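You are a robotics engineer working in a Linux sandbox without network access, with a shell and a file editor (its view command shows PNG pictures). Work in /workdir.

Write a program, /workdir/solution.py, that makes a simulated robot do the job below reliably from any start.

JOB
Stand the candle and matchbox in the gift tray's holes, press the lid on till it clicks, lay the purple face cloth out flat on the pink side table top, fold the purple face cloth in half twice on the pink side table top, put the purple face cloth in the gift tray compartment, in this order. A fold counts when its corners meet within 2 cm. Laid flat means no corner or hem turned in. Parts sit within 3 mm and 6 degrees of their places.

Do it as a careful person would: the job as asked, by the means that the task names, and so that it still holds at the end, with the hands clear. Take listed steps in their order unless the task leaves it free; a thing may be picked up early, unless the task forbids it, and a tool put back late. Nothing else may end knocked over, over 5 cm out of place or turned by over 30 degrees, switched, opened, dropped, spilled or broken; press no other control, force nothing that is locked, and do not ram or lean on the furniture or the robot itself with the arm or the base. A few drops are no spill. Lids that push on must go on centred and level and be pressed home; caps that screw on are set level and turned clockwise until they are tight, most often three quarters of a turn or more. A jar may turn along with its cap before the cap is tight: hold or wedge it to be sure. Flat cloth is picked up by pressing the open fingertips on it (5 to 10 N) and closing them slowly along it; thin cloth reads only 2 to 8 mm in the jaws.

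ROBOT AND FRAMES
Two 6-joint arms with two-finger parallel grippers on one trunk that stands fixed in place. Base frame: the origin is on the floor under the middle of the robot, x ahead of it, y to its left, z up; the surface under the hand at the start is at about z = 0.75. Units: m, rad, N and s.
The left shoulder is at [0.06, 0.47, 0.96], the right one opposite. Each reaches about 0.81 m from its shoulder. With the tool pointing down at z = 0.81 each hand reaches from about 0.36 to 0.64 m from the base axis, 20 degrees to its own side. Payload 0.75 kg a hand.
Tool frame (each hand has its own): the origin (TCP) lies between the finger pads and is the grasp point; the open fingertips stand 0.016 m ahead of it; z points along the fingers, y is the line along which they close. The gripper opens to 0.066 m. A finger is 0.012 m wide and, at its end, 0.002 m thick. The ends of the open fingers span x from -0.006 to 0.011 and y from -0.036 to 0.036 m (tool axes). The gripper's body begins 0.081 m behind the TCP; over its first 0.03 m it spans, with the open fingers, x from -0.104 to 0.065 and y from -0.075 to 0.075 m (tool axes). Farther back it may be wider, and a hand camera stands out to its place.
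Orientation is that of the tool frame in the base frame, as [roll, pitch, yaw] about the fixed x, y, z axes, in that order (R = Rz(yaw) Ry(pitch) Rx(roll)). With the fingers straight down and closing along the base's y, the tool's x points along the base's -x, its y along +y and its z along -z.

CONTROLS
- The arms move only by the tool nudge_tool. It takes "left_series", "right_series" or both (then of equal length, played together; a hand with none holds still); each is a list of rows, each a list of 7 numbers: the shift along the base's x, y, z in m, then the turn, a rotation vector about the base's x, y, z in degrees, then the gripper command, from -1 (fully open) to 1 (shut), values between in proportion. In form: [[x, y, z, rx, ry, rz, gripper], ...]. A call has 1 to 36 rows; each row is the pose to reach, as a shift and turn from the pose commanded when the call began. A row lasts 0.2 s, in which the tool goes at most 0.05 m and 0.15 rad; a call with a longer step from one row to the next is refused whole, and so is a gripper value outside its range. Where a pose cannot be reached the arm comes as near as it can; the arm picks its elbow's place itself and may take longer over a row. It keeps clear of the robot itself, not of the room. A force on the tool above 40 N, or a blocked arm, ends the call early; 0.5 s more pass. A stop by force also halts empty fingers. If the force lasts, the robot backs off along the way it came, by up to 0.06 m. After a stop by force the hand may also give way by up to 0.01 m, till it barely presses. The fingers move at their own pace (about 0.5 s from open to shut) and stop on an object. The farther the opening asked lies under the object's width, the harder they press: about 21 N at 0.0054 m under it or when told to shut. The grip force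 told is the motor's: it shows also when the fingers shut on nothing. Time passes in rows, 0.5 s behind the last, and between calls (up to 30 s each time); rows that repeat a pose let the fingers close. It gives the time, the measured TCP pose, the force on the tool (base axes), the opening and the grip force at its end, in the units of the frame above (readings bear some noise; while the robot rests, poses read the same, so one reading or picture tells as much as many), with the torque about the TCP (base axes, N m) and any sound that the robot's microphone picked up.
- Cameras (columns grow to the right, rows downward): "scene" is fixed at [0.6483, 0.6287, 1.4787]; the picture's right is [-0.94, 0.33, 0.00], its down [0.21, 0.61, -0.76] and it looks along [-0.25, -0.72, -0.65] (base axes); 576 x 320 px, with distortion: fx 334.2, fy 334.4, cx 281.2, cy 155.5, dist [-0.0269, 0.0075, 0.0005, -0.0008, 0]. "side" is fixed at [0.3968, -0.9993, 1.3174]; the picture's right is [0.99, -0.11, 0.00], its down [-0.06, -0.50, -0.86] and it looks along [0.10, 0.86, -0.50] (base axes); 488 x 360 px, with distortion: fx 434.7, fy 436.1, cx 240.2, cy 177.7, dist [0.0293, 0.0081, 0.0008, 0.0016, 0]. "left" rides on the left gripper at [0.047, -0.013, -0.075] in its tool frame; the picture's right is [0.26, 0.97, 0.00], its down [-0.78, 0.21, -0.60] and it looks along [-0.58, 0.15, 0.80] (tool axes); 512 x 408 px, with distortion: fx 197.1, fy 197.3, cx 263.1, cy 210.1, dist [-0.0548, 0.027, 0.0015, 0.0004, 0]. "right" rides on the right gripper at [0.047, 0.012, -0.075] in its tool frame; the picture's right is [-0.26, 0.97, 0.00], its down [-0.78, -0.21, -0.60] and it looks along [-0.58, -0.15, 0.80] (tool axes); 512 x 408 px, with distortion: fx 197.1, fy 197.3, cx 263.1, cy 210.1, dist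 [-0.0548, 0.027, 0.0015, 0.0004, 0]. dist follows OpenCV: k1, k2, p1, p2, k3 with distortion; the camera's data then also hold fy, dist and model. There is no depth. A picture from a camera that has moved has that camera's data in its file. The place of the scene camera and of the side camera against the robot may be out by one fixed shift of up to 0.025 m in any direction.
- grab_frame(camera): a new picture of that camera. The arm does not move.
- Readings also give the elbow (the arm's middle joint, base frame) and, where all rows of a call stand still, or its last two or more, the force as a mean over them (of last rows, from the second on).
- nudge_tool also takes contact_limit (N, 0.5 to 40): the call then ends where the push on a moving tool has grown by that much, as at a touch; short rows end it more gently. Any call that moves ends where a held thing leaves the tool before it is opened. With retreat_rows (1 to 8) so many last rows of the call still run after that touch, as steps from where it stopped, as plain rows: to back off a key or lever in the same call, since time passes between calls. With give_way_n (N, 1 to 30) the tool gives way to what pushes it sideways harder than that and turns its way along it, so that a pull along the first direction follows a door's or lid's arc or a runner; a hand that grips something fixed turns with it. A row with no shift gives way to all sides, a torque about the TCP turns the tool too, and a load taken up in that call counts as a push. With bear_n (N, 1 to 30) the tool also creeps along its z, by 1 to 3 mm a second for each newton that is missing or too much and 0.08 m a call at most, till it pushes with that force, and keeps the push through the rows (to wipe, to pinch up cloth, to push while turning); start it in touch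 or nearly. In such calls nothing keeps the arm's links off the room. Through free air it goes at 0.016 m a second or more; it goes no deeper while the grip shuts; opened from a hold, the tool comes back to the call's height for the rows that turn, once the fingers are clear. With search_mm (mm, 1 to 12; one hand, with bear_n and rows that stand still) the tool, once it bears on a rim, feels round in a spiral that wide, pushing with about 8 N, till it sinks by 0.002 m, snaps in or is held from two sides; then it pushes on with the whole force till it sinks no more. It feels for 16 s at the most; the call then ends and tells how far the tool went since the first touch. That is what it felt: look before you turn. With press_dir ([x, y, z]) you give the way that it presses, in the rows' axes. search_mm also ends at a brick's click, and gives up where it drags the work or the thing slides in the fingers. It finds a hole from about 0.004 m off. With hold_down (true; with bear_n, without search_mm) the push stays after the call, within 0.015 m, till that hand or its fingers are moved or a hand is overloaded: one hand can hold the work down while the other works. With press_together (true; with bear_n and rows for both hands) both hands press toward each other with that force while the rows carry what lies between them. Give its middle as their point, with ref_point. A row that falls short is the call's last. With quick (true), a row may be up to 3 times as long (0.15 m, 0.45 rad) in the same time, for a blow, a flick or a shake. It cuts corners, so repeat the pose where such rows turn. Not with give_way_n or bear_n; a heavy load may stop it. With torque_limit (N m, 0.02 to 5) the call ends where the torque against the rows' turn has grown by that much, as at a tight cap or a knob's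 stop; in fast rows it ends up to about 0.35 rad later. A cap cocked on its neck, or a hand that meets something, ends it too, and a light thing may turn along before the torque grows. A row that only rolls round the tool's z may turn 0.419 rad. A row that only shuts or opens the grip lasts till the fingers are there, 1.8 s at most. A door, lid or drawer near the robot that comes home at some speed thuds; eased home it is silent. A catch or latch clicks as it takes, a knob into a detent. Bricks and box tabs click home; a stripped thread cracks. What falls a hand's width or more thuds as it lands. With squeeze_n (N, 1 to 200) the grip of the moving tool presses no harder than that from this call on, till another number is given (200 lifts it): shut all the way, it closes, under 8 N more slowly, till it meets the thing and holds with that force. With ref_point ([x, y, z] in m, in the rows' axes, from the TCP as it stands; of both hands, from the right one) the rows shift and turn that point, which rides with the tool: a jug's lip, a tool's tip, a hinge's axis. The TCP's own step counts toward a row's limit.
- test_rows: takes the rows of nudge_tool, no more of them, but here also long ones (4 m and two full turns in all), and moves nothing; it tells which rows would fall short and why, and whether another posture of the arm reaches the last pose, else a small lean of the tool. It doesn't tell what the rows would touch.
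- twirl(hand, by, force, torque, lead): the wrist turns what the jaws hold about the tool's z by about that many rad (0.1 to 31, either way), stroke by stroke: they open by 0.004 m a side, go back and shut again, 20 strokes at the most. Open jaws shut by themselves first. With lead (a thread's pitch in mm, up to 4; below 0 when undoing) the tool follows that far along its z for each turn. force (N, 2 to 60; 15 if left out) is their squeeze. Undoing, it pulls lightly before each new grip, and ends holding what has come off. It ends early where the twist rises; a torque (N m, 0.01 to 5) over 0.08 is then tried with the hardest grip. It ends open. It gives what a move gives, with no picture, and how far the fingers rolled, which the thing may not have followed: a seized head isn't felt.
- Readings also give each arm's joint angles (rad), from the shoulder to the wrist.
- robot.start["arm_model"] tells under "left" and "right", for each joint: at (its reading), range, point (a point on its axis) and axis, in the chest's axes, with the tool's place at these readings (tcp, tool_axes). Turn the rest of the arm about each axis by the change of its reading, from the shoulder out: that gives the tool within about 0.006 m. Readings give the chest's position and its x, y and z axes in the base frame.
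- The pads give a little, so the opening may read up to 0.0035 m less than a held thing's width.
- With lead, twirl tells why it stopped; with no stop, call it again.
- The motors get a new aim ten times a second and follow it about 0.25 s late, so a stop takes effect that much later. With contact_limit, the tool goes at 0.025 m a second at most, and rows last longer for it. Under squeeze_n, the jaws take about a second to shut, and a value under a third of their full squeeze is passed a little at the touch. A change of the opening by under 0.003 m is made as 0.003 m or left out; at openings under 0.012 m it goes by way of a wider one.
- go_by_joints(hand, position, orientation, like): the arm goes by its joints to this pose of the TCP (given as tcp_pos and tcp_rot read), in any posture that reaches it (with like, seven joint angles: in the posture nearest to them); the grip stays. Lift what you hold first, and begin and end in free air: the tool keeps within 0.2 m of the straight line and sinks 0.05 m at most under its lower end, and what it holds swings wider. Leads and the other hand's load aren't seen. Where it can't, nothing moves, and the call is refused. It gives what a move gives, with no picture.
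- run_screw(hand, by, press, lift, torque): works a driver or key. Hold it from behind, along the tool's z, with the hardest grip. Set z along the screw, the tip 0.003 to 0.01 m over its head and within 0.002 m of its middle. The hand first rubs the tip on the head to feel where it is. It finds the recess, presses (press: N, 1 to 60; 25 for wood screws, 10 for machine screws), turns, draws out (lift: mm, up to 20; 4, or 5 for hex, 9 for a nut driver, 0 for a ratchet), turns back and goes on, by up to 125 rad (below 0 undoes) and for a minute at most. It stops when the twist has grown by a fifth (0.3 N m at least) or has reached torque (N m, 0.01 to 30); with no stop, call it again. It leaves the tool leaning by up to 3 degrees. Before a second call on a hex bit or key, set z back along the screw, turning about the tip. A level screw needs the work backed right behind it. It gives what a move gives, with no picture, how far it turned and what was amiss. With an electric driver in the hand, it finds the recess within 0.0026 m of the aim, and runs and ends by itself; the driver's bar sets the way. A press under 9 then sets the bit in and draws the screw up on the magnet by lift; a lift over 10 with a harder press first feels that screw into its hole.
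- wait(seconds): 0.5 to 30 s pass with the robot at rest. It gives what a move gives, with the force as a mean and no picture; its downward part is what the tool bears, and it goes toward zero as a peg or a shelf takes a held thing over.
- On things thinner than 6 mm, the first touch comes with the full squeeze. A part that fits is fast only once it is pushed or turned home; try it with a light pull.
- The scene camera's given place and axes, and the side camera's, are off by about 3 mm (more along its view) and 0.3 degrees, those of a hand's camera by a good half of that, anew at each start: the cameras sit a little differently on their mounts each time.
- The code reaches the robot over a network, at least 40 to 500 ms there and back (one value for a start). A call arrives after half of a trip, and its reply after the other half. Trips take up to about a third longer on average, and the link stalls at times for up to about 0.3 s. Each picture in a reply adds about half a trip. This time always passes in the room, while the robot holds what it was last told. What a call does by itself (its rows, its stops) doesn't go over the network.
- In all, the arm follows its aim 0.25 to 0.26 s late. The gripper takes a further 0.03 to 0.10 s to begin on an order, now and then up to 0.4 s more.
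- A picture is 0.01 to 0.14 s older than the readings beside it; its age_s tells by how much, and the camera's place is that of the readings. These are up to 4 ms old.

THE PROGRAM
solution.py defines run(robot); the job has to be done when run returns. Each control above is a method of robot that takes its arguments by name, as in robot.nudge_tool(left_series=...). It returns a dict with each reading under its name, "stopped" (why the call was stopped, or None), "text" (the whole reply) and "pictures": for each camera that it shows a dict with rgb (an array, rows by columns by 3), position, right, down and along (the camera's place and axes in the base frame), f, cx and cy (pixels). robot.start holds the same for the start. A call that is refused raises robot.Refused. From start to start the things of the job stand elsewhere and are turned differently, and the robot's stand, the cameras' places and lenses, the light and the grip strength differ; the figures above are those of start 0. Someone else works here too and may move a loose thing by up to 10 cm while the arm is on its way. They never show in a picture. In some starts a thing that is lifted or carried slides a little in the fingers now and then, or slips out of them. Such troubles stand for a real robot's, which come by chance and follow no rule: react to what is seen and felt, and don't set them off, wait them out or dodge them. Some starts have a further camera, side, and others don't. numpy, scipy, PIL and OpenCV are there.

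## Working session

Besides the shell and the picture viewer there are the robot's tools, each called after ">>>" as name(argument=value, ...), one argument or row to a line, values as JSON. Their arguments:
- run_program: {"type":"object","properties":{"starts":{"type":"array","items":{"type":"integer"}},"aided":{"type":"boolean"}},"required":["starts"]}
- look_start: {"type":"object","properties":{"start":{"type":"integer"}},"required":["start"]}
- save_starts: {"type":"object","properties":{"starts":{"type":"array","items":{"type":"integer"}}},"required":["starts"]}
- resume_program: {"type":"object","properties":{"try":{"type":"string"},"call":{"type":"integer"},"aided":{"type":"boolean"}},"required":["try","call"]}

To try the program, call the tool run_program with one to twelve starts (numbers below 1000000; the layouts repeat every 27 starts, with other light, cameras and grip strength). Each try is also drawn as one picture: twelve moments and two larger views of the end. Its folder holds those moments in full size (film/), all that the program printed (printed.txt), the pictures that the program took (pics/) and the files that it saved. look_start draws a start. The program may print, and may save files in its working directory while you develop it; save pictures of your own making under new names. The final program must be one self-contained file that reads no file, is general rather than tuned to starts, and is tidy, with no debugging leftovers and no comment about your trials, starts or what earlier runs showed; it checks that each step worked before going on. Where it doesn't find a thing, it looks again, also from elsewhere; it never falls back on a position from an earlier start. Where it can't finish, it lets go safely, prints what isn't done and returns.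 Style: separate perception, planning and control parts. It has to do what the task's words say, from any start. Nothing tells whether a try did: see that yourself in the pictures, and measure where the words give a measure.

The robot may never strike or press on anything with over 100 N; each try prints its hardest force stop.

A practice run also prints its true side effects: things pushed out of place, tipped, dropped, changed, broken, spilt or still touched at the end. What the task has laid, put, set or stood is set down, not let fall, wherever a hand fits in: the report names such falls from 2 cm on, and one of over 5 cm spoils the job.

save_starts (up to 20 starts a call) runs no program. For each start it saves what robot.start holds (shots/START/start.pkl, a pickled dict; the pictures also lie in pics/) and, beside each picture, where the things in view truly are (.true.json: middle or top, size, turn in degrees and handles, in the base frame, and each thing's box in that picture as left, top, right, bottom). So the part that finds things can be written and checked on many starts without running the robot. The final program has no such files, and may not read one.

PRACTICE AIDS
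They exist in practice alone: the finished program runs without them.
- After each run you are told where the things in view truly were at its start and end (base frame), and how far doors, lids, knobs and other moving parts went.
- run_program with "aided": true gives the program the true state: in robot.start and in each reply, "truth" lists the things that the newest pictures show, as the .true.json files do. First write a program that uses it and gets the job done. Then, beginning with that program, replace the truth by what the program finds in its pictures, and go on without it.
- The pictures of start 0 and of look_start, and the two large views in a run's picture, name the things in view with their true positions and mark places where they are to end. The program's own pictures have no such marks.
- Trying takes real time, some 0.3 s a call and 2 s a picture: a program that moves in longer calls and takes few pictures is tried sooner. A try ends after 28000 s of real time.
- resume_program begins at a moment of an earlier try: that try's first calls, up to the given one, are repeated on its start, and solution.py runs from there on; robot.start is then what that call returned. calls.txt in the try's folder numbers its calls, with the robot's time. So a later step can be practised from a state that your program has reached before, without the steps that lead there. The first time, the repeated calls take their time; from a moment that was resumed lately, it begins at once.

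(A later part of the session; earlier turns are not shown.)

```bash
cd /workdir; ls; ls dev dev/src; wc -l dev/src/*.py dev/*.py; cat dev/e9.py
```

```text
dev
pics
runs
shots
solution.py
start0
dev:
ba.pkl
big.py
build.py
cal.pkl
clib.py
e1.py
e2.py
e3.py
e4.py
e5.py
e6.py
e7.py
e8.py
e9.py
explib.py
geo0.py
harness.py
layouts.png
lib.py
m.png
m2.png
mont.py
parts.pkl
show.py
snaps.py
src
summ.py
summ2.py
t1.py
t10.py
t11.py
t12.py
t13.py
t14.py
t15.py
t16.py
t17.py
t18.py
t19.py
t2.py
t20.py
t21.py
t22.py
t23.py
t24.py
t3.py
t4.py
t5.py
t6.py
t7.py
t8.py
t9.py
xlib.py
ylib.py

dev/src:
10_base.py
20_view.py
22_parts.py
24_cloth.py
30_control.py
44_cloth_plan.py
   197 dev/src/10_base.py
   441 dev/src/20_view.py
   132 dev/src/22_parts.py
   116 dev/src/24_cloth.py
   164 dev/src/30_control.py
   386 dev/src/44_cloth_plan.py
    13 dev/big.py
     9 dev/build.py
   122 dev/clib.py
    28 dev/e1.py
    55 dev/e2.py
    18 dev/e3.py
    31 dev/e4.py
    21 dev/e5.py
    48 dev/e6.py
    16 dev/e7.py
     7 dev/e8.py
    35 dev/e9.py
    47 dev/explib.py
    70 dev/geo0.py
    47 dev/harness.py
    65 dev/lib.py
    15 dev/mont.py
    11 dev/show.py
     9 dev/snaps.py
     9 dev/summ.py
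    31 dev/summ2.py
    18 dev/t1.py
    10 dev/t10.py
    27 dev/t11.py
    20 dev/t12.py
     9 dev/t13.py
    15 dev/t14.py
    12 dev/t15.py
    16 dev/t16.py
    17 dev/t17.py
    22 dev/t18.py
    15 dev/t19.py
    25 dev/t2.py
    33 dev/t20.py
    24 dev/t21.py
    25 dev/t22.py
    34 dev/t23.py
    16 dev/t24.py
    35 dev/t3.py
    16 dev/t4.py
    13 dev/t5.py
    24 dev/t6.py
    18 dev/t7.py
    52 dev/t8.py
    25 dev/t9.py
    49 dev/xlib.py
    19 dev/ylib.py
  2732 total
def ident(cw, corners):
    T0 = _T(); cw.idx = [np.argmin(np.linalg.norm(T0[:, :2] - c, axis=1)) for c in corners]
def relay_far(cw):
    T = _T()[cw.idx, :2]
    P = [cw.plan_pinch(s, Corner(T[f], np.array([T[o] - T[f], T[n] - T[f] if n is not None else -0.1 * heading(0)]), 1.0)) for s, f, o, n in (('right', 1, 2, None), ('left', 2, 1, None))]
    if all(P) and cw.pick_up_corners(P): cw.spread()
def run(robot):
    w, hands = startup(robot); cw = ClothWork(hands); cw.near = _T()[:, :2].mean(0)
    variants = [(d, m, pin, low) for pin, low in ((4, 0.018), (0, 0.014)) for d, m in ((0.036, 0.011), (0.028, 0.011), (0.036, 0.018))]
    for loop in range(5):
        cw.snapping = 0; cw.DEPTH, cw.MARGIN = 0.036, 0.011
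        corners = cw.flatten(); ident(cw, corners)
        note('FLAT', robot.n, truth('cloth')['lies_open'], np.round((_T()[cw.idx, :2] - corners) * 1e3).ravel())
        last = loop == 4 or robot.n > 300
        cw.DEPTH, cw.MARGIN, cw.FOLD_PIN, cw.FOLD_LOW = v = variants[(START + loop) % 6]; cw.FOLD_SHORT = 0 if last else 0.055
        cw.snapping = 1
        if not (cw.fold_pinches(corners) and cw.first_fold(corners)): note('FOLD1 failed', v); continue
        o = cw.survey(); cw.dev_survey(o, f'f1 {v}'); T = _T()[cw.idx]
        way = unit(corners[1] + corners[2] - corners[0] - corners[3]); R = np.array([way, left_of(way)])
        note('FOLD1', robot.n, v, 'err', *np.int32(np.c_[(T[[0, 3], :2] - T[[1, 2], :2] + cw.FOLD_SHORT * way) @ R.T, T[[0, 3], 2] - 0.75] * 1e3))
        cw.snapping = 0; cw.DEPTH, cw.MARGIN = 0.036, 0.011
        if last: break
        relay_far(cw)
    cw.snapping = 1; box = order(cw, o.box())
    if START % 2:
        for a, b in ((2, 0), (1, 3)):
            spot = box[a] + 0.035 * unit(box[b] - box[a]); hands.gap['left'] = 0; d = np.array([0.012, 0]) if a == 2 else np.array([0, -0.012])
            g = cw.holding('left', spot, 0.012, 0.0); hands.travel({'left': shifted(g, UP * 0.04)}); hands.touch({'left': g}, 2); t0 = w.tip('left'); cw.dev_stage('rub0')
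            hands.grip(['left'], 0, 4, {'left': np.r_[d * 1.3, 0]}, bear_n=2, press_dir=[0, 0, -1]); cw.dev_stage('rub1'); hands.shift(['left'], UP * 0.06)
        o = cw.survey(); cw.dev_survey(o, 'rubbed'); cw.dev_stage('rubbed'); box = order(cw, o.box())
    cw.FOLD_LOW += 0.008
    if not cw.second_fold(box): return note('FOLD2 failed')
    o = cw.survey(); cw.dev_survey(o, 'f2'); cw.dev_stage('f2')
    cw.PACK = ('edge', 'centre')[START // 2 % 2]; note('PACK', cw.PACK, cw.pack(order(cw, o.box())))
    o = cw.survey(); cw.dev_survey(o, 'packed'); cw.dev_stage('packed')
```

```bash
cd /workdir; cat dev/src/10_base.py dev/src/20_view.py
```

```text
"""Pack a gift tray with two arms: candle, matchbox, lid, then a flattened and folded face cloth.

The file has four parts: geometry, perception, control and planning. The motors' readings are a
few degrees out, so every hand picture is also used to calibrate its arm against the edges of the
table and the tray. Planning and control work in these corrected poses (4 x 4 matrices, base frame).
"""
from dataclasses import dataclass
from functools import cache

import cv2
import numpy as np
from scipy.ndimage import gaussian_filter1d, map_coordinates, maximum_filter1d
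from scipy.spatial.transform import Rotation

# Sizes of the things, in metres. The tray's frame has its y towards the compartment.
TABLE_Z = 0.75
TABLE_HALF = np.array([0.2605, 0.61])
TRAY_HALF = np.array([0.1025, 0.1416])
TRAY_HEIGHT = 0.0243
TRAY_FLOOR = 0.005
ROUND_HOLE = np.array([0.0427, -0.0973])
SLOT = np.array([-0.0562, -0.0975])
COMPARTMENT = np.array([0.0, 0.039])
COMPARTMENT_HALF = 0.095
CLOTH_SIDE = 0.27
CLOTH_THICKNESS = 0.004

# What the hands keep clear of: the front and the height of the robot's platform, and the parts
# of the table, in its frame, from an x and a y on, that hold other things up to a height.
PLATFORM = (0.205, 0.135)
CLUTTER = [(0.135, 0.075, 0.11), (0.09, 0.29, 0.13), (-0.3, 0.52, 0.06), (0.25, -1.0, 1.0)]

# The gripper, in its tool frame. A finger's outline is given for zero opening: both corners of
# its tip and a point on each of the two edges that lead back from them. The body's is one half.
FULL_OPENING = 0.066
FINGERTIP = np.array([0.003, 0.0, 0.016])
FINGER_END = np.array([[-0.004, 0.0, 0.015], [0.009, 0.0, 0.017]])
FINGER_OUTLINE = np.array([[8.25, 0.62, 17.96], [-0.64, -0.5, 14.93],
                           [18.75, 18.47, -29.87], [-17.28, 4.18, -30.08]]) / 1000
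HAND_BODY = np.array([[0.065, 0.02], [0.02, 0.075], [-0.02, 0.075], [-0.055, 0.03], [-0.104, 0.02]])
SIDES = ("left", "right")
UP = np.array([0.0, 0.0, 1.0])


class Unfinished(Exception):
    """A step cannot be completed."""


# ======================================================================================
# Geometry
# ======================================================================================

def unit(vector):
    return vector / (np.linalg.norm(vector, axis=-1, keepdims=True) + 1e-12)


def heading(angle):
    return np.array([np.cos(angle), np.sin(angle)])


def bearing(vector):
    return np.arctan2(vector[1], vector[0])


def left_of(vector):
    return unit(np.array([-vector[1], vector[0]]))


def crossing(point, direction, other_point, other_direction):
    share = np.linalg.lstsq(np.c_[direction, -other_direction], other_point - point, rcond=None)[0][0]
    return point + share * direction


def wrap(angle, period=2 * np.pi):
    return (angle + period / 2) % period - period / 2


def at_height(xy, height=0.0):
    """Points of the plan, raised to a height over the table."""
    xy = np.asarray(xy, float)[..., :2]
    return np.concatenate([xy, np.full(xy.shape[:-1] + (1,), TABLE_Z + height)], axis=-1)


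def turn(rotvec):
    return cv2.Rodrigues(np.asarray(rotvec, float))[0]


def rotvec_of(matrix):
    return Rotation.from_matrix(matrix[:3, :3]).as_rotvec()


def frame(rotation=np.eye(3), origin=(0, 0, 0)):
    pose = np.eye(4)
    pose[:3, :3], pose[:3, 3] = rotation, origin
    return pose


def invert(pose):
    return frame(pose[:3, :3].T, -pose[:3, :3].T @ pose[:3, 3])


def carry(pose, points):
    return np.asarray(points) @ pose[:3, :3].T + pose[:3, 3]


def shifted(pose, shift):
    return frame(pose[:3, :3], pose[:3, 3] + shift)


def twisted(pose, twist):
    """The pose shifted by twist[:3] and turned about its own origin by twist[3:]."""
    return frame(turn(twist[3:]) @ pose[:3, :3], pose[:3, 3] + twist[:3])


def twist_between(start, end):
    return np.r_[end[:3, 3] - start[:3, 3], rotvec_of(end[:3, :3] @ start[:3, :3].T)]


def on_table(x, y, yaw):
    return frame(turn(UP * yaw), (x, y, TABLE_Z))


def rectangle(half):
    return np.array([[-1, -1], [1, -1], [1, 1], [-1, 1]]) * np.asarray(half, float)


def hand_pose(tip, yaw, lean=0.0, towards=None):
    """Tool pose with the fingertips at tip, pointing down and leaning towards a bearing.

    The hand's camera looks along the yaw, and the jaws close across it.
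    """
    axis = np.r_[heading((yaw if towards is None else towards) - np.pi / 2), 0]
    rotation = turn(axis * lean) @ turn(UP * yaw) @ np.diag([-1.0, 1.0, -1.0])
    return frame(rotation, np.asarray(tip) - rotation @ FINGERTIP)


def yaw_of(pose):
    return bearing([pose[1, 1], -pose[0, 1]])


def hand_points(pose, gap):
    """Points that outline a hand's fingers and body."""
    finger = np.concatenate(np.linspace(FINGER_OUTLINE[:2], FINGER_OUTLINE[2:], 5)) + [0, gap / 2, 0]
    half = np.concatenate([finger] + [np.c_[HAND_BODY, np.full(len(HAND_BODY), z)] for z in (-0.081, -0.12)])
    return carry(pose, np.r_[half, half * [1, -1, 1]])


def distance_between(poses, gap=0.0):
    """The room that is left between the two hands."""
    left, right = (hand_points(poses[side], gap) for side in SIDES)
    return np.linalg.norm(left[:, None] - right, axis=2).min()


class Linkage:
    """Kinematics of one arm."""

    def __init__(self, model, chest):
        self.real = np.any(model["axis"], axis=1)
        self.zero = np.array(model["at"])[self.real]
        self.limits = np.array(model["range"])[self.real]
        self.axes = unit(np.array(model["axis"])[self.real]) @ chest[:3, :3].T
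        self.points = carry(chest, np.array(model["point"])[self.real])
        axes = Rotation.from_matrix(np.transpose(model["tool_axes"])).as_matrix()
        self.tool = chest @ frame(axes, model["tcp"])
        self.shoulder = self.points[1]

    def forward(self, angles):
        """Tool pose, its Jacobian and the joints' places."""
        pose, axes, points = np.eye(4), [], []
        for axis, point, angle in zip(self.axes, self.points, angles - self.zero):
            axes.append(pose[:3, :3] @ axis)
            points.append(carry(pose, point))
            rotation = turn(axis * angle)
            pose = pose @ frame(rotation, point - rotation @ point)
        pose, axes, points = pose @ self.tool, np.array(axes), np.array(points)
        return pose, np.r_[np.cross(axes, pose[:3, 3] - points).T, axes.T], points

    def inverse(self, pose, angles):
        """Joint angles for a pose, found from nearby ones."""
        for _ in range(25):
            now, jacobian, _ = self.forward(angles)
            error = twist_between(now, pose)
            if np.linalg.norm(error) < 2e-4:
                break
            step = np.linalg.solve(jacobian.T @ jacobian + 2e-4 * np.eye(6), jacobian.T @ error)
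            angles = np.clip(angles + step / max(1, np.abs(step).max() / 0.5), *self.limits.T)
        return angles

    def stretch(self, pose):
        """Distance from the shoulder to the wrist that a tool pose needs."""
        wrist = carry(pose @ invert(self.tool), self.points[4])
        return np.linalg.norm(wrist - self.shoulder)

    def azimuth(self, point):
        return bearing(np.asarray(point)[:2] - self.shoulder[:2])


# ======================================================================================
# Perception
# ======================================================================================

# Colours are held as log(red / green), log(blue / green) and log(brightness).
PINK = np.array([0.30, 0.05])
WOOD_EDGE = np.array([0.0, 1.0, 0.0])
WOOD_EDGE_BIAS = 0.45
TABLE_EDGE = np.array([-1.0, 0.0, 0.0])
FINGER_EDGE = np.array([0.0, 0.0, 0.5])
WAX_EDGE = np.array([0.3, -1.0, 0.0])


def camera_pose(picture):
    axes = np.transpose([picture["right"], picture["down"], picture["along"]])
    return frame(Rotation.from_matrix(axes).as_matrix(), picture["position"])


def grown(mask, radius):
    disc = cv2.getStructuringElement(cv2.MORPH_ELLIPSE, (2 * radius + 1,) * 2)
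    return cv2.dilate(mask.astype(np.uint8), disc) > 0


def shrunk(mask, radius):
    return ~grown(~mask, radius)


def blobs(mask, least):
    """Connected regions of at least that many pixels, the largest first."""
    count, labels, stats, _ = cv2.connectedComponentsWithStats(mask.astype(np.uint8))
    areas = stats[:, cv2.CC_STAT_AREA]
    return [labels == k for k in sorted(range(1, count), key=lambda k: -areas[k]) if areas[k] >= least]


def sample(image, uv, outside=None):
    mode = dict(mode="nearest") if outside is None else dict(mode="constant", cval=outside)
    return map_coordinates(image, [uv[..., 1], uv[..., 0]], order=1, output=np.float32, **mode)


class View:
    """A picture with its camera: projection, colour classes and edge search."""

    def __init__(self, picture):
        self.rgb = np.asarray(picture["rgb"])
        self.pose = camera_pose(picture)
        self.focal = np.array([picture["f"], picture.get("fy", picture["f"])])
        self.centre = np.array([picture["cx"], picture["cy"]])
        self.distortion = np.array(picture.get("dist", np.zeros(5)), float)
        self.hidden = self.covered = self.table = np.zeros(self.rgb.shape[:2], bool)
        red, green, blue = cv2.split(cv2.GaussianBlur(self.rgb.astype(np.float32), (0, 0), 0.7) + 6)
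        self.colour = np.array([np.log(red / green), np.log(blue / green), np.log((red + green + blue) / 3)])
        tint, warmth = np.tensordot([[1, 1.3], [1, -1]], self.colour[:2] - PINK[:, None, None], 1)
        table = (np.abs(tint) < 0.15) & (np.abs(warmth) < 0.38) & (red > 90)
        if table.mean() > 0.03:
            self.colour[:2] += (PINK - np.median(self.colour[:2, table], axis=1))[:, None, None]
            self.colour[2] -= np.median(self.colour[2, table])
        else:
            self.colour[2] -= np.log(160)
        redness, blueness, light = self.colour
        self.dark = light < -1.2
        self.pink = (np.hypot(redness - PINK[0], blueness - PINK[1]) < 0.115) & (light > -0.95)
        self.yellow = (blueness < -0.2) & (redness > 0) & (light > -1.5)
        self.gold = (blueness < -0.5) & (redness > 0)
        self.wax = (np.hypot(redness - 0.07, blueness - 0.13) < 0.085) & ~self.dark
        brown = (redness > 0.17) & (np.abs(blueness + 0.1) < 0.12) & (light < -0.6) & ~self.pink
        self.card = brown | (redness < -0.1)
        self.purple = (blueness - redness > 0.0) & (blueness > 0.2) & (redness > 0.04)

    def project(self, points):
        local = carry(invert(self.pose), points)
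        x, y = np.moveaxis(local[..., :2] / np.maximum(local[..., 2:], 1e-3), -1, 0)
        k1, k2, p1, p2, k3 = self.distortion
        r2 = np.minimum(x * x + y * y, 3.5)
        radial = 1 + r2 * (k1 + r2 * (k2 + r2 * k3))
        bent = np.stack([x * radial + 2 * p1 * x * y + p2 * (r2 + 2 * x * x),
                         y * radial + 2 * p2 * x * y + p1 * (r2 + 2 * y * y)], axis=-1)
        return np.clip(bent * self.focal + self.centre, -5000, 5000)

    def ground(self, uv, height=0.0):
        """Where the rays through these pixels meet a level plane over the table."""
        matrix = np.array([[self.focal[0], 0, self.centre[0]], [0, self.focal[1], self.centre[1]], [0, 0, 1]])
        flat = cv2.undistortPointsIter(np.asarray(uv, float).reshape(-1, 1, 2), matrix, self.distortion,
                                       None, None, (cv2.TERM_CRITERIA_COUNT, 20, 0))[:, 0]
        rays = np.c_[flat, np.ones(len(flat))] @ self.pose[:3, :3].T
        return self.pose[:3, 3] + rays * (TABLE_Z + height - self.pose[2, 3]) / np.minimum(rays[:, 2:], -1e-3)

    def sees(self, points):
        return sample(self.hidden, self.project(points), outside=1) < 0.5

    def region(self, outline):
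        """Mask of the pixels inside a closed outline in space."""
        ends = np.roll(outline, -1, axis=0)
        dense = np.concatenate([np.linspace(a, b, 24, endpoint=False) for a, b in zip(outline, ends)])
        mask = np.zeros(self.hidden.shape, np.uint8)
        return cv2.fillPoly(mask, [np.round(self.project(dense)).astype(np.int32)], 1) > 0

    def slopes(self, points, normals):
        """How far each point's image moves along its normal, per metre along x, y and z."""
        moved = self.project(points[:, None] + 1e-5 * np.eye(3)) - self.project(points)[:, None]
        return np.einsum("nkj,nj->nk", moved, normals) / 1e-5

    def normals(self, points, tangents, outwards):
        """Image normals of edges, pointing to the given side."""
        uv = self.project(points)
        along = unit(self.project(points + 1e-4 * tangents) - uv)
        normals = np.c_[along[:, 1], -along[:, 0]]
        return normals * np.sign(np.sum((self.project(points + 1e-4 * outwards) - uv) * normals, axis=1))[:, None]

    def find_edges(self, points, normals, radius, contrast=None):
        """The strongest colour step near each point, along its normal, and whether there is one.

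        contrast is the way that the colour changes outwards; without it any change counts.
        """
        steps = np.arange(-radius - 2.5, radius + 2.6, 0.5)
        uv = self.project(points)
        lines = uv[:, None] + steps[None, :, None] * normals[:, None]
        across = np.c_[normals[:, 1], -normals[:, 0]][:, None]
        profiles = np.array([sum(sample(channel, lines + k * across) for k in (-1.2, 0, 1.2)) / 3
                             for channel in self.colour])
        change = 2 * gaussian_filter1d(profiles, 1.6, axis=2, order=1, mode="nearest")
        if contrast is None:
            strength = np.sqrt(change[0] ** 2 + change[1] ** 2 + (0.3 * change[2]) ** 2)
        else:
            strength = np.einsum("knm,nk->nm", change, np.broadcast_to(contrast, (len(points), 3)))
        strength[sample(self.hidden, lines, outside=1) > 0] = 0
        rank = strength * np.exp(-0.5 * (steps / (1.5 * radius)) ** 2)
        best = 4 + np.argmax(rank[:, 4:-4], axis=1)
        before, peak, after = (strength[np.arange(len(best)), best + k] for k in (-1, 0, 1))
        found = (peak > 0.03) & (np.minimum(before, after) > 0) & (peak > 0.97 * np.maximum(before, after))
        offset = steps[best] + 0.5 * np.clip(0.5 * (before - after) / (before - 2 * peak + after - 1e-9), -1, 1)
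        return uv + offset[:, None] * normals, found


def robust_weights(errors, scale):
    return 1 / (1 + (errors / scale) ** 2) ** 2


def finger_outlines(opening):
    return [FINGER_OUTLINE * [1, sign, 1] + [0, sign * opening / 2, 0] for sign in (1, -1)]


def finger_mask(view, mount, opening):
    """Pixels that the hand's own fingers may cover."""
    pose, view.pose = view.pose, mount
    mask = np.zeros(view.hidden.shape, np.uint8)
    for outline in finger_outlines(opening):
        outer, inner, outer_back, inner_back = view.project(outline)
        far = [outer + 900 * unit(outer_back - outer), inner + 900 * unit(inner_back - inner)]
        cv2.fillPoly(mask, [np.round([inner, outer] + far).astype(np.int32)], 1)
    view.pose = pose
    below = np.arange(len(mask))[:, None] > outer[1] - 12
< truncated lines 349-370 >
...errors = np.sum((view.project(points) - edges) * normals, axis=1)
            slopes = -view.slopes(points, normals)
            weighted = slopes.T * found * robust_weights(errors, radius / 1.5)
            prior = np.eye(3) / 0.002 ** 2
            shift = shift - np.linalg.solve(weighted @ slopes + prior, weighted @ errors + prior @ shift)
    return shifted(mount, shift)


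def find_rectangle(views, inside, half, height, yaws):
    """Rough x, y and yaw of a rectangle from masks of its colour in several views."""
    cell = 0.008
    xs, ys = np.arange(-0.1, 1.3, cell), np.arange(-1.1, 1.1, cell)
    grid = at_height(np.stack(np.meshgrid(xs, ys, indexing="ij"), axis=-1), height)
    votes = np.zeros(grid.shape[:2], np.float32)
    for view, mask in zip(views, inside):
        known = ~view.hidden & ~view.dark
        votes += sample(np.where(mask, 1.0, -1.0) * known, view.project(grid), outside=0)
    votes = np.clip(votes, -1, 1)
    reach = np.arange(-np.ceil(np.hypot(*half) / cell) - 4, np.ceil(np.hypot(*half) / cell) + 5) * cell
    offsets = np.stack(np.meshgrid(reach, reach, indexing="ij"), axis=-1)
    best = (-np.inf, None)
    for yaw in yaws:
        beyond = np.max(np.abs(offsets @ turn(UP * yaw)[:2, :2]) - half, axis=-1)
        kernel = np.where(beyond < 0, 1.0, np.where(beyond < 0.03, -1.0, 0.0)) * (beyond > -0.06)
        score = cv2.filter2D(votes, -1, kernel.astype(np.float32), borderType=cv2.BORDER_CONSTANT)
        i, j = np.unravel_index(np.argmax(score), score.shape)
        best = max(best, (score[i, j] / np.abs(kernel).sum(), (xs[i], ys[j], yaw)), key=lambda b: b[0])
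    return np.array(best[1]) if best[0] > 0.25 else None


class World:
    """Kalman filter over both arms' joint errors and the places of the table and the tray.

    An arm's error is a fixed offset per joint, a sag that grows with each joint's load, and
    some play that is forgotten as the joints move.
    """

    ARM = {"left": np.arange(0, 15), "right": np.arange(15, 30)}
    TABLE, TRAY = np.arange(30, 33), np.arange(33, 36)
    OFFSET_SD = np.array([0.015, 0.015, 0.015, 0.05, 0.04, 0.06])
    SAG_SD = np.array([0.008, 0.008, 0.006])
    PLAY_SD = np.array([0.0022, 0.0025, 0.003, 0.004, 0.004, 0.004])

    def __init__(self, start):
        chest = frame(np.transpose(start["chest axes"]), start["chest position"])
        self.linkage = {side: Linkage(start["arm_model"][side], chest) for side in SIDES}
        self.state, self.covariance = np.zeros(36), np.eye(36)
        self.angles, self.reading, self.opening, self.told_mount, self.mount = {}, {}, {}, {}, {}
        for side in SIDES:
            index = self.ARM[side]
            self.covariance[index, index] = np.r_[self.OFFSET_SD, self.SAG_SD, self.PLAY_SD] ** 2
        self.take_readings(start)
        for side in SIDES:
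            self._assume_small_tip_error(side)
            picture = start["pictures"][side]
            self.told_mount[side] = invert(self.reading[side]) @ camera_pose(picture)
            self.mount[side] = fit_mount(picture, self.told_mount[side], self.opening[side])

    def _assume_small_tip_error(self, side):
        effect = np.zeros((3, 36))
        effect[:, self.ARM[side]] = self._corrected(side, self.angles[side], self.reading[side])[1][:3]
        spread = effect @ self.covariance @ effect.T + 0.006 ** 2 * np.eye(3)
        self.covariance -= self.covariance @ effect.T @ np.linalg.solve(spread, effect @ self.covariance)

    def _corrected(self, side, angles, reading):
        """True tool pose for a reading, and how it depends on the arm's part of the state."""
        linkage = self.linkage[side]
        told, jacobian, joints = linkage.forward(angles)
        wrist_load = np.clip(jacobian[2, 4] / 0.03, -1, 1)
        sag = np.zeros((6, 3))
        sag[[1, 2, 4], [0, 1, 2]] = jacobian[2, 1] / 0.4, jacobian[2, 2] / 0.3, wrist_load
        basis = np.c_[np.eye(6), sag, np.eye(6)]
        true = linkage.forward(angles + basis @ self.state[self.ARM[side]])[0]
        return true @ invert(told) @ reading, jacobian @ basis

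    def take_readings(self, reply):
        for side in SIDES:
            angles = np.array(reply[side + "_joint angles"])[self.linkage[side].real]
            moved = np.abs(angles - self.angles.get(side, angles))
            kept = np.exp(-moved / 0.25) * np.where(moved > 0.0015, 0.85, 0.99)
            play = self.ARM[side][9:]
            self.state[play] *= kept
            self.covariance[play] *= kept[:, None]
            self.covariance[:, play] *= kept
            self.covariance[play, play] += (1 - kept ** 2) * self.PLAY_SD ** 2
            self.angles[side] = angles
            rotation = Rotation.from_euler("xyz", reply[side + "_tcp_rot"]).as_matrix()
            self.reading[side] = frame(rotation, reply[side + "_tcp_pos"])
            self.opening[side] = reply[side + "_width"]

    def tool(self, side):
        return self._corrected(side, self.angles[side], self.reading[side])[0]

    def tip(self, side):
        return carry(self.tool(side), FINGERTIP)

    def felt_height(self, side, height, doubt=0.002):
        """Correct an arm by the height over the table at which its fingers bear on something."""
        tool, effect = self._corrected(side, self.angles[side], self.reading[side])
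        lowest = min(carry(tool, FINGER_END), key=lambda point: point[2])
        slope = np.zeros(36)
        slope[self.ARM[side]] = np.r_[UP, np.cross(lowest - tool[:3, 3], UP)] @ effect
        error, spread = lowest[2] - TABLE_Z - height, slope @ self.covariance @ slope + doubt ** 2
        if abs(error) < 0.012:
            gain = self.covariance @ slope / spread
            self.state -= gain * error
            self.covariance -= spread * np.outer(gain, gain)
        return error

    def reading_for(self, side, pose, angles):
        """What the arm will read when it truly is at a pose, and its joint angles there."""
        angles = self.linkage[side].inverse(pose, angles)
        return invert(self._corrected(side, angles, pose)[0] @ invert(pose)) @ pose, angles

    @property
    def table(self):
        return on_table(*self.state[self.TABLE])

    @property
    def tray(self):
        return on_table(*self.state[self.TRAY])

    def in_tray(self, xy, height=0.0):
        return carry(self.tray, np.r_[xy, height])

    def table_outline(self, inset=0.0, height=0.0):
        return carry(self.table, np.c_[rectangle(TABLE_HALF - inset), np.full(4, height)])

    def is_free(self, points):
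        """Whether points keep clear of the packed tray, the ornaments, the wall and the robot's platform."""
        (x, y, z), (u, v, _) = (carry(invert(pose), points).T for pose in (self.table, self.tray))
        over_tray = (np.abs(u) < TRAY_HALF[0] + 0.008) & (np.abs(v) < TRAY_HALF[1] + 0.008)
        tops = [over_tray * np.where(v < ROUND_HOLE[1] + 0.04, 0.07, TRAY_HEIGHT + 0.006),
                (points[:, 0] < PLATFORM[0]) * PLATFORM[1]]
        tops += [(x > from_x) * (y > from_y) * top for from_x, from_y, top in CLUTTER]
        return np.all(np.maximum(z, 0) >= np.max(tops, axis=0))

    def tray_mask(self, view, margin=0.0):
        base = rectangle(TRAY_HALF + margin)
        foot, top = (carry(self.tray, np.c_[base, np.full(4, z)]) for z in (0, TRAY_HEIGHT))
        walls = [np.array([foot[k - 1], foot[k], top[k], top[k - 1]]) for k in range(4)]
        return np.any([view.region(face) for face in [top] + walls], axis=0)

    def guess(self, index, place):
        self.state[index] = place
        self.covariance[index], self.covariance[:, index] = 0, 0
        self.covariance[index, index] = np.array([0.025, 0.025, 0.05]) ** 2

    def find_table(self, views):
        place = find_rectangle(views, [v.pink | v.yellow | v.purple for v in views], TABLE_HALF, 0.0,
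                               np.radians([-6, -3, 0, 3, 6]))
        if place is not None:
            self.guess(self.TABLE, place)
        return place is not None

    def find_tray(self, views):
        over = [v.yellow & v.region(self.table_outline(-0.03)) for v in views]
        place = find_rectangle(views, over, TRAY_HALF, TRAY_HEIGHT / 2, np.radians(np.arange(-90, 90, 5)))
        if place is not None:
            self.guess(self.TRAY, place)
        return place is not None

    def orient_tray(self, view):
        """Turn the tray's frame so that its slot lies where the picture shows one."""
        along = np.linspace(-0.018, 0.018, 7)
        line = np.c_[np.full(7, SLOT[0]), SLOT[1] + along, np.full(7, TRAY_HEIGHT)]
        darkness = []
        for flip in ([1, 1, 1], [-1, -1, 1]):
            inside, beside = (carry(self.tray, (line + [dx, 0, 0]) * flip) for dx in (0, 0.025))
            seen = view.sees(inside).all() and view.sees(beside).all()
            light = [sample(view.colour[2], view.project(points)).mean() for points in (beside, inside)]
            darkness.append(light[0] - light[1] if seen else 0.0)
        if max(darkness) > 0.2 and darkness[1] > darkness[0]:
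            self.state[self.TRAY[2]] = wrap(self.state[self.TRAY[2]] + np.pi)
        return max(darkness) > 0.2

    def _edges(self, camera):
        """Points on the outlines of the tray and of the table near it, as a camera sees them.

        Each comes with its tangent and outward direction and the number of its edge, the tray's from 4 on.
        """
        rows = []
        for first, pose, half, spacing in ((0, self.table, TABLE_HALF, 0.01), (4, self.tray, TRAY_HALF, 0.005)):
            eye, corners = carry(invert(pose), camera[:3, 3]), rectangle(half)
            for k, (a, b) in enumerate(zip(corners, np.roll(corners, -1, axis=0))):
                along = unit(b - a)
                out = np.array([along[1], -along[0]])
                outside = (eye[:2] - a) @ out / eye[2]
                if first and 0.02 < outside < 0.25:
                    continue
                distances = np.arange(0.01, np.linalg.norm(b - a) - 0.008, spacing)[:, None]
                points = carry(pose, np.r_[a, TRAY_HEIGHT * (first and outside < 0.1)] + distances * np.r_[along, 0])
                rows += [np.r_[point, pose[:3, :2] @ along, pose[:3, :2] @ out, first + k] for point in points]
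        rows = np.array(rows)
        rows = rows[np.abs(carry(invert(self.table), rows[:, :3] - self.tray[:3, 3] + self.table[:3, 3])[:, 1]) < 0.6]
        return rows[:, :3], rows[:, 3:6], rows[:, 6:9], rows[:, 9].astype(int)

    def hand_view(self, side, picture):
        """A hand's picture as a view, placed by what is known so far."""
        view = View(picture)
        self.reading[side] = view.pose @ invert(self.told_mount[side])
        view.side, view.angles, view.reading = side, self.angles[side], self.reading[side]
        view.hidden = finger_mask(view, self.mount[side], self.opening[side])
        view.pose = self.tool(side) @ self.mount[side]
        view.table = view.region(self.table_outline(0.012))
        return view

    def _match_edges(self, view, radius):
        """Pair the outlines with a view's edges. Returns a function that gives their normal equations."""
        edges = self._edges(view.pose)
        free = view.sees(edges[0]) & (sample(view.covered | grown(view.purple, 3), view.project(edges[0])) < 0.5)
        points, tangents, outwards, edge = (values[free] for values in edges)
        on_tray, normals = edge >= 4, view.normals(points, tangents, outwards)
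        pixels, found = view.find_edges(points, normals, radius, np.where(on_tray[:, None], WOOD_EDGE, TABLE_EDGE))
        inside, outside = (sample(view.pink, pixels + step * normals) > 0.5 for step in (-2.5, 2.5))
        found &= np.where(on_tray, sample(view.yellow, pixels - 2.5 * normals) > 0.5, inside & ~outside)
        pixels += WOOD_EDGE_BIAS * on_tray[:, None] * normals
        variance = 0.4 ** 2 + np.bincount(edge, found, 8)[edge] * np.where(on_tray, 0.08, 0.25) ** 2 + (radius / 8) ** 2
        local = np.where(on_tray[:, None], carry(invert(self.tray), points), carry(invert(self.table), points))

        def equations():
            tool, effect = self._corrected(view.side, view.angles, view.reading)
            view.pose = tool @ self.mount[view.side]
            now = np.where(on_tray[:, None], carry(self.tray, local), carry(self.table, local))
            errors, slopes = np.sum((view.project(now) - pixels) * normals, axis=1), view.slopes(now, normals)
            jacobian = np.zeros((len(now), 36))
            jacobian[:, self.ARM[view.side]] = -np.c_[slopes, np.cross(now - tool[:3, 3], slopes)] @ effect
            for chosen, index in ((on_tray, self.TRAY), (~on_tray, self.TABLE)):
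                spin = np.cross(now - at_height(self.state[index[:2]]), slopes)[:, 2]
                jacobian[:, index] = np.c_[slopes[:, :2], spin] * chosen[:, None]
            good = found & (np.abs(errors) < 1.3)
            view.tray_match, view.table_match = (good[chosen].mean() if chosen.sum() > 25 else 1.0
                                                 for chosen in (on_tray, ~on_tray))
            weighted = jacobian.T * found * robust_weights(errors, 0.6 * radius) / variance
            return np.c_[weighted @ jacobian, weighted @ errors]

        return equations

    def _without_play(self, system, side):
        """A view's normal equations when the play in its joints is a matter of that view alone."""
        play = self.ARM[side][9:]
        system = system - system[:, play] @ np.linalg.solve(system[np.ix_(play, play)] + np.diag(self.PLAY_SD ** -2), system[play])
        system[play], system[:, play] = 0, 0
        return system

    def register(self, views, radii=(9, 5, 3, 2)):
        """Correct the state, and so the views' poses, by the edges in views from the hands.

        Each view's tray_match then tells what share of the tray's visible outline is where expected.
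        """
        prior_state, prior = self.state.copy(), np.linalg.inv(self.covariance)
        for radius in radii:
            for view in views:
                view.pose = self._corrected(view.side, view.angles, view.reading)[0] @ self.mount[view.side]
            matches = [self._match_edges(view, radius) for view in views]
            for _ in range(3):
                systems = [match() for match in matches]
                if len(views) > 1:
                    systems = [self._without_play(system, view.side) for system, view in zip(systems, views)]
                system = np.c_[prior, prior @ (self.state - prior_state)] + sum(systems)
                self.state -= np.linalg.solve(system[:, :-1], system[:, -1])
        self.covariance = np.linalg.inv(system[:, :-1])
        self.covariance[self.TRAY, self.TRAY] += np.array([2e-4, 2e-4, 1e-3]) ** 2

    def calibrate(self, views):
        """A first fit to several views at once, from far off. Tells whether they agree with it."""
        self.register(views, (32, 32, 24, 16, 12, 8, 5, 4))
        return min(view.tray_match for view in views) > 0.3
```

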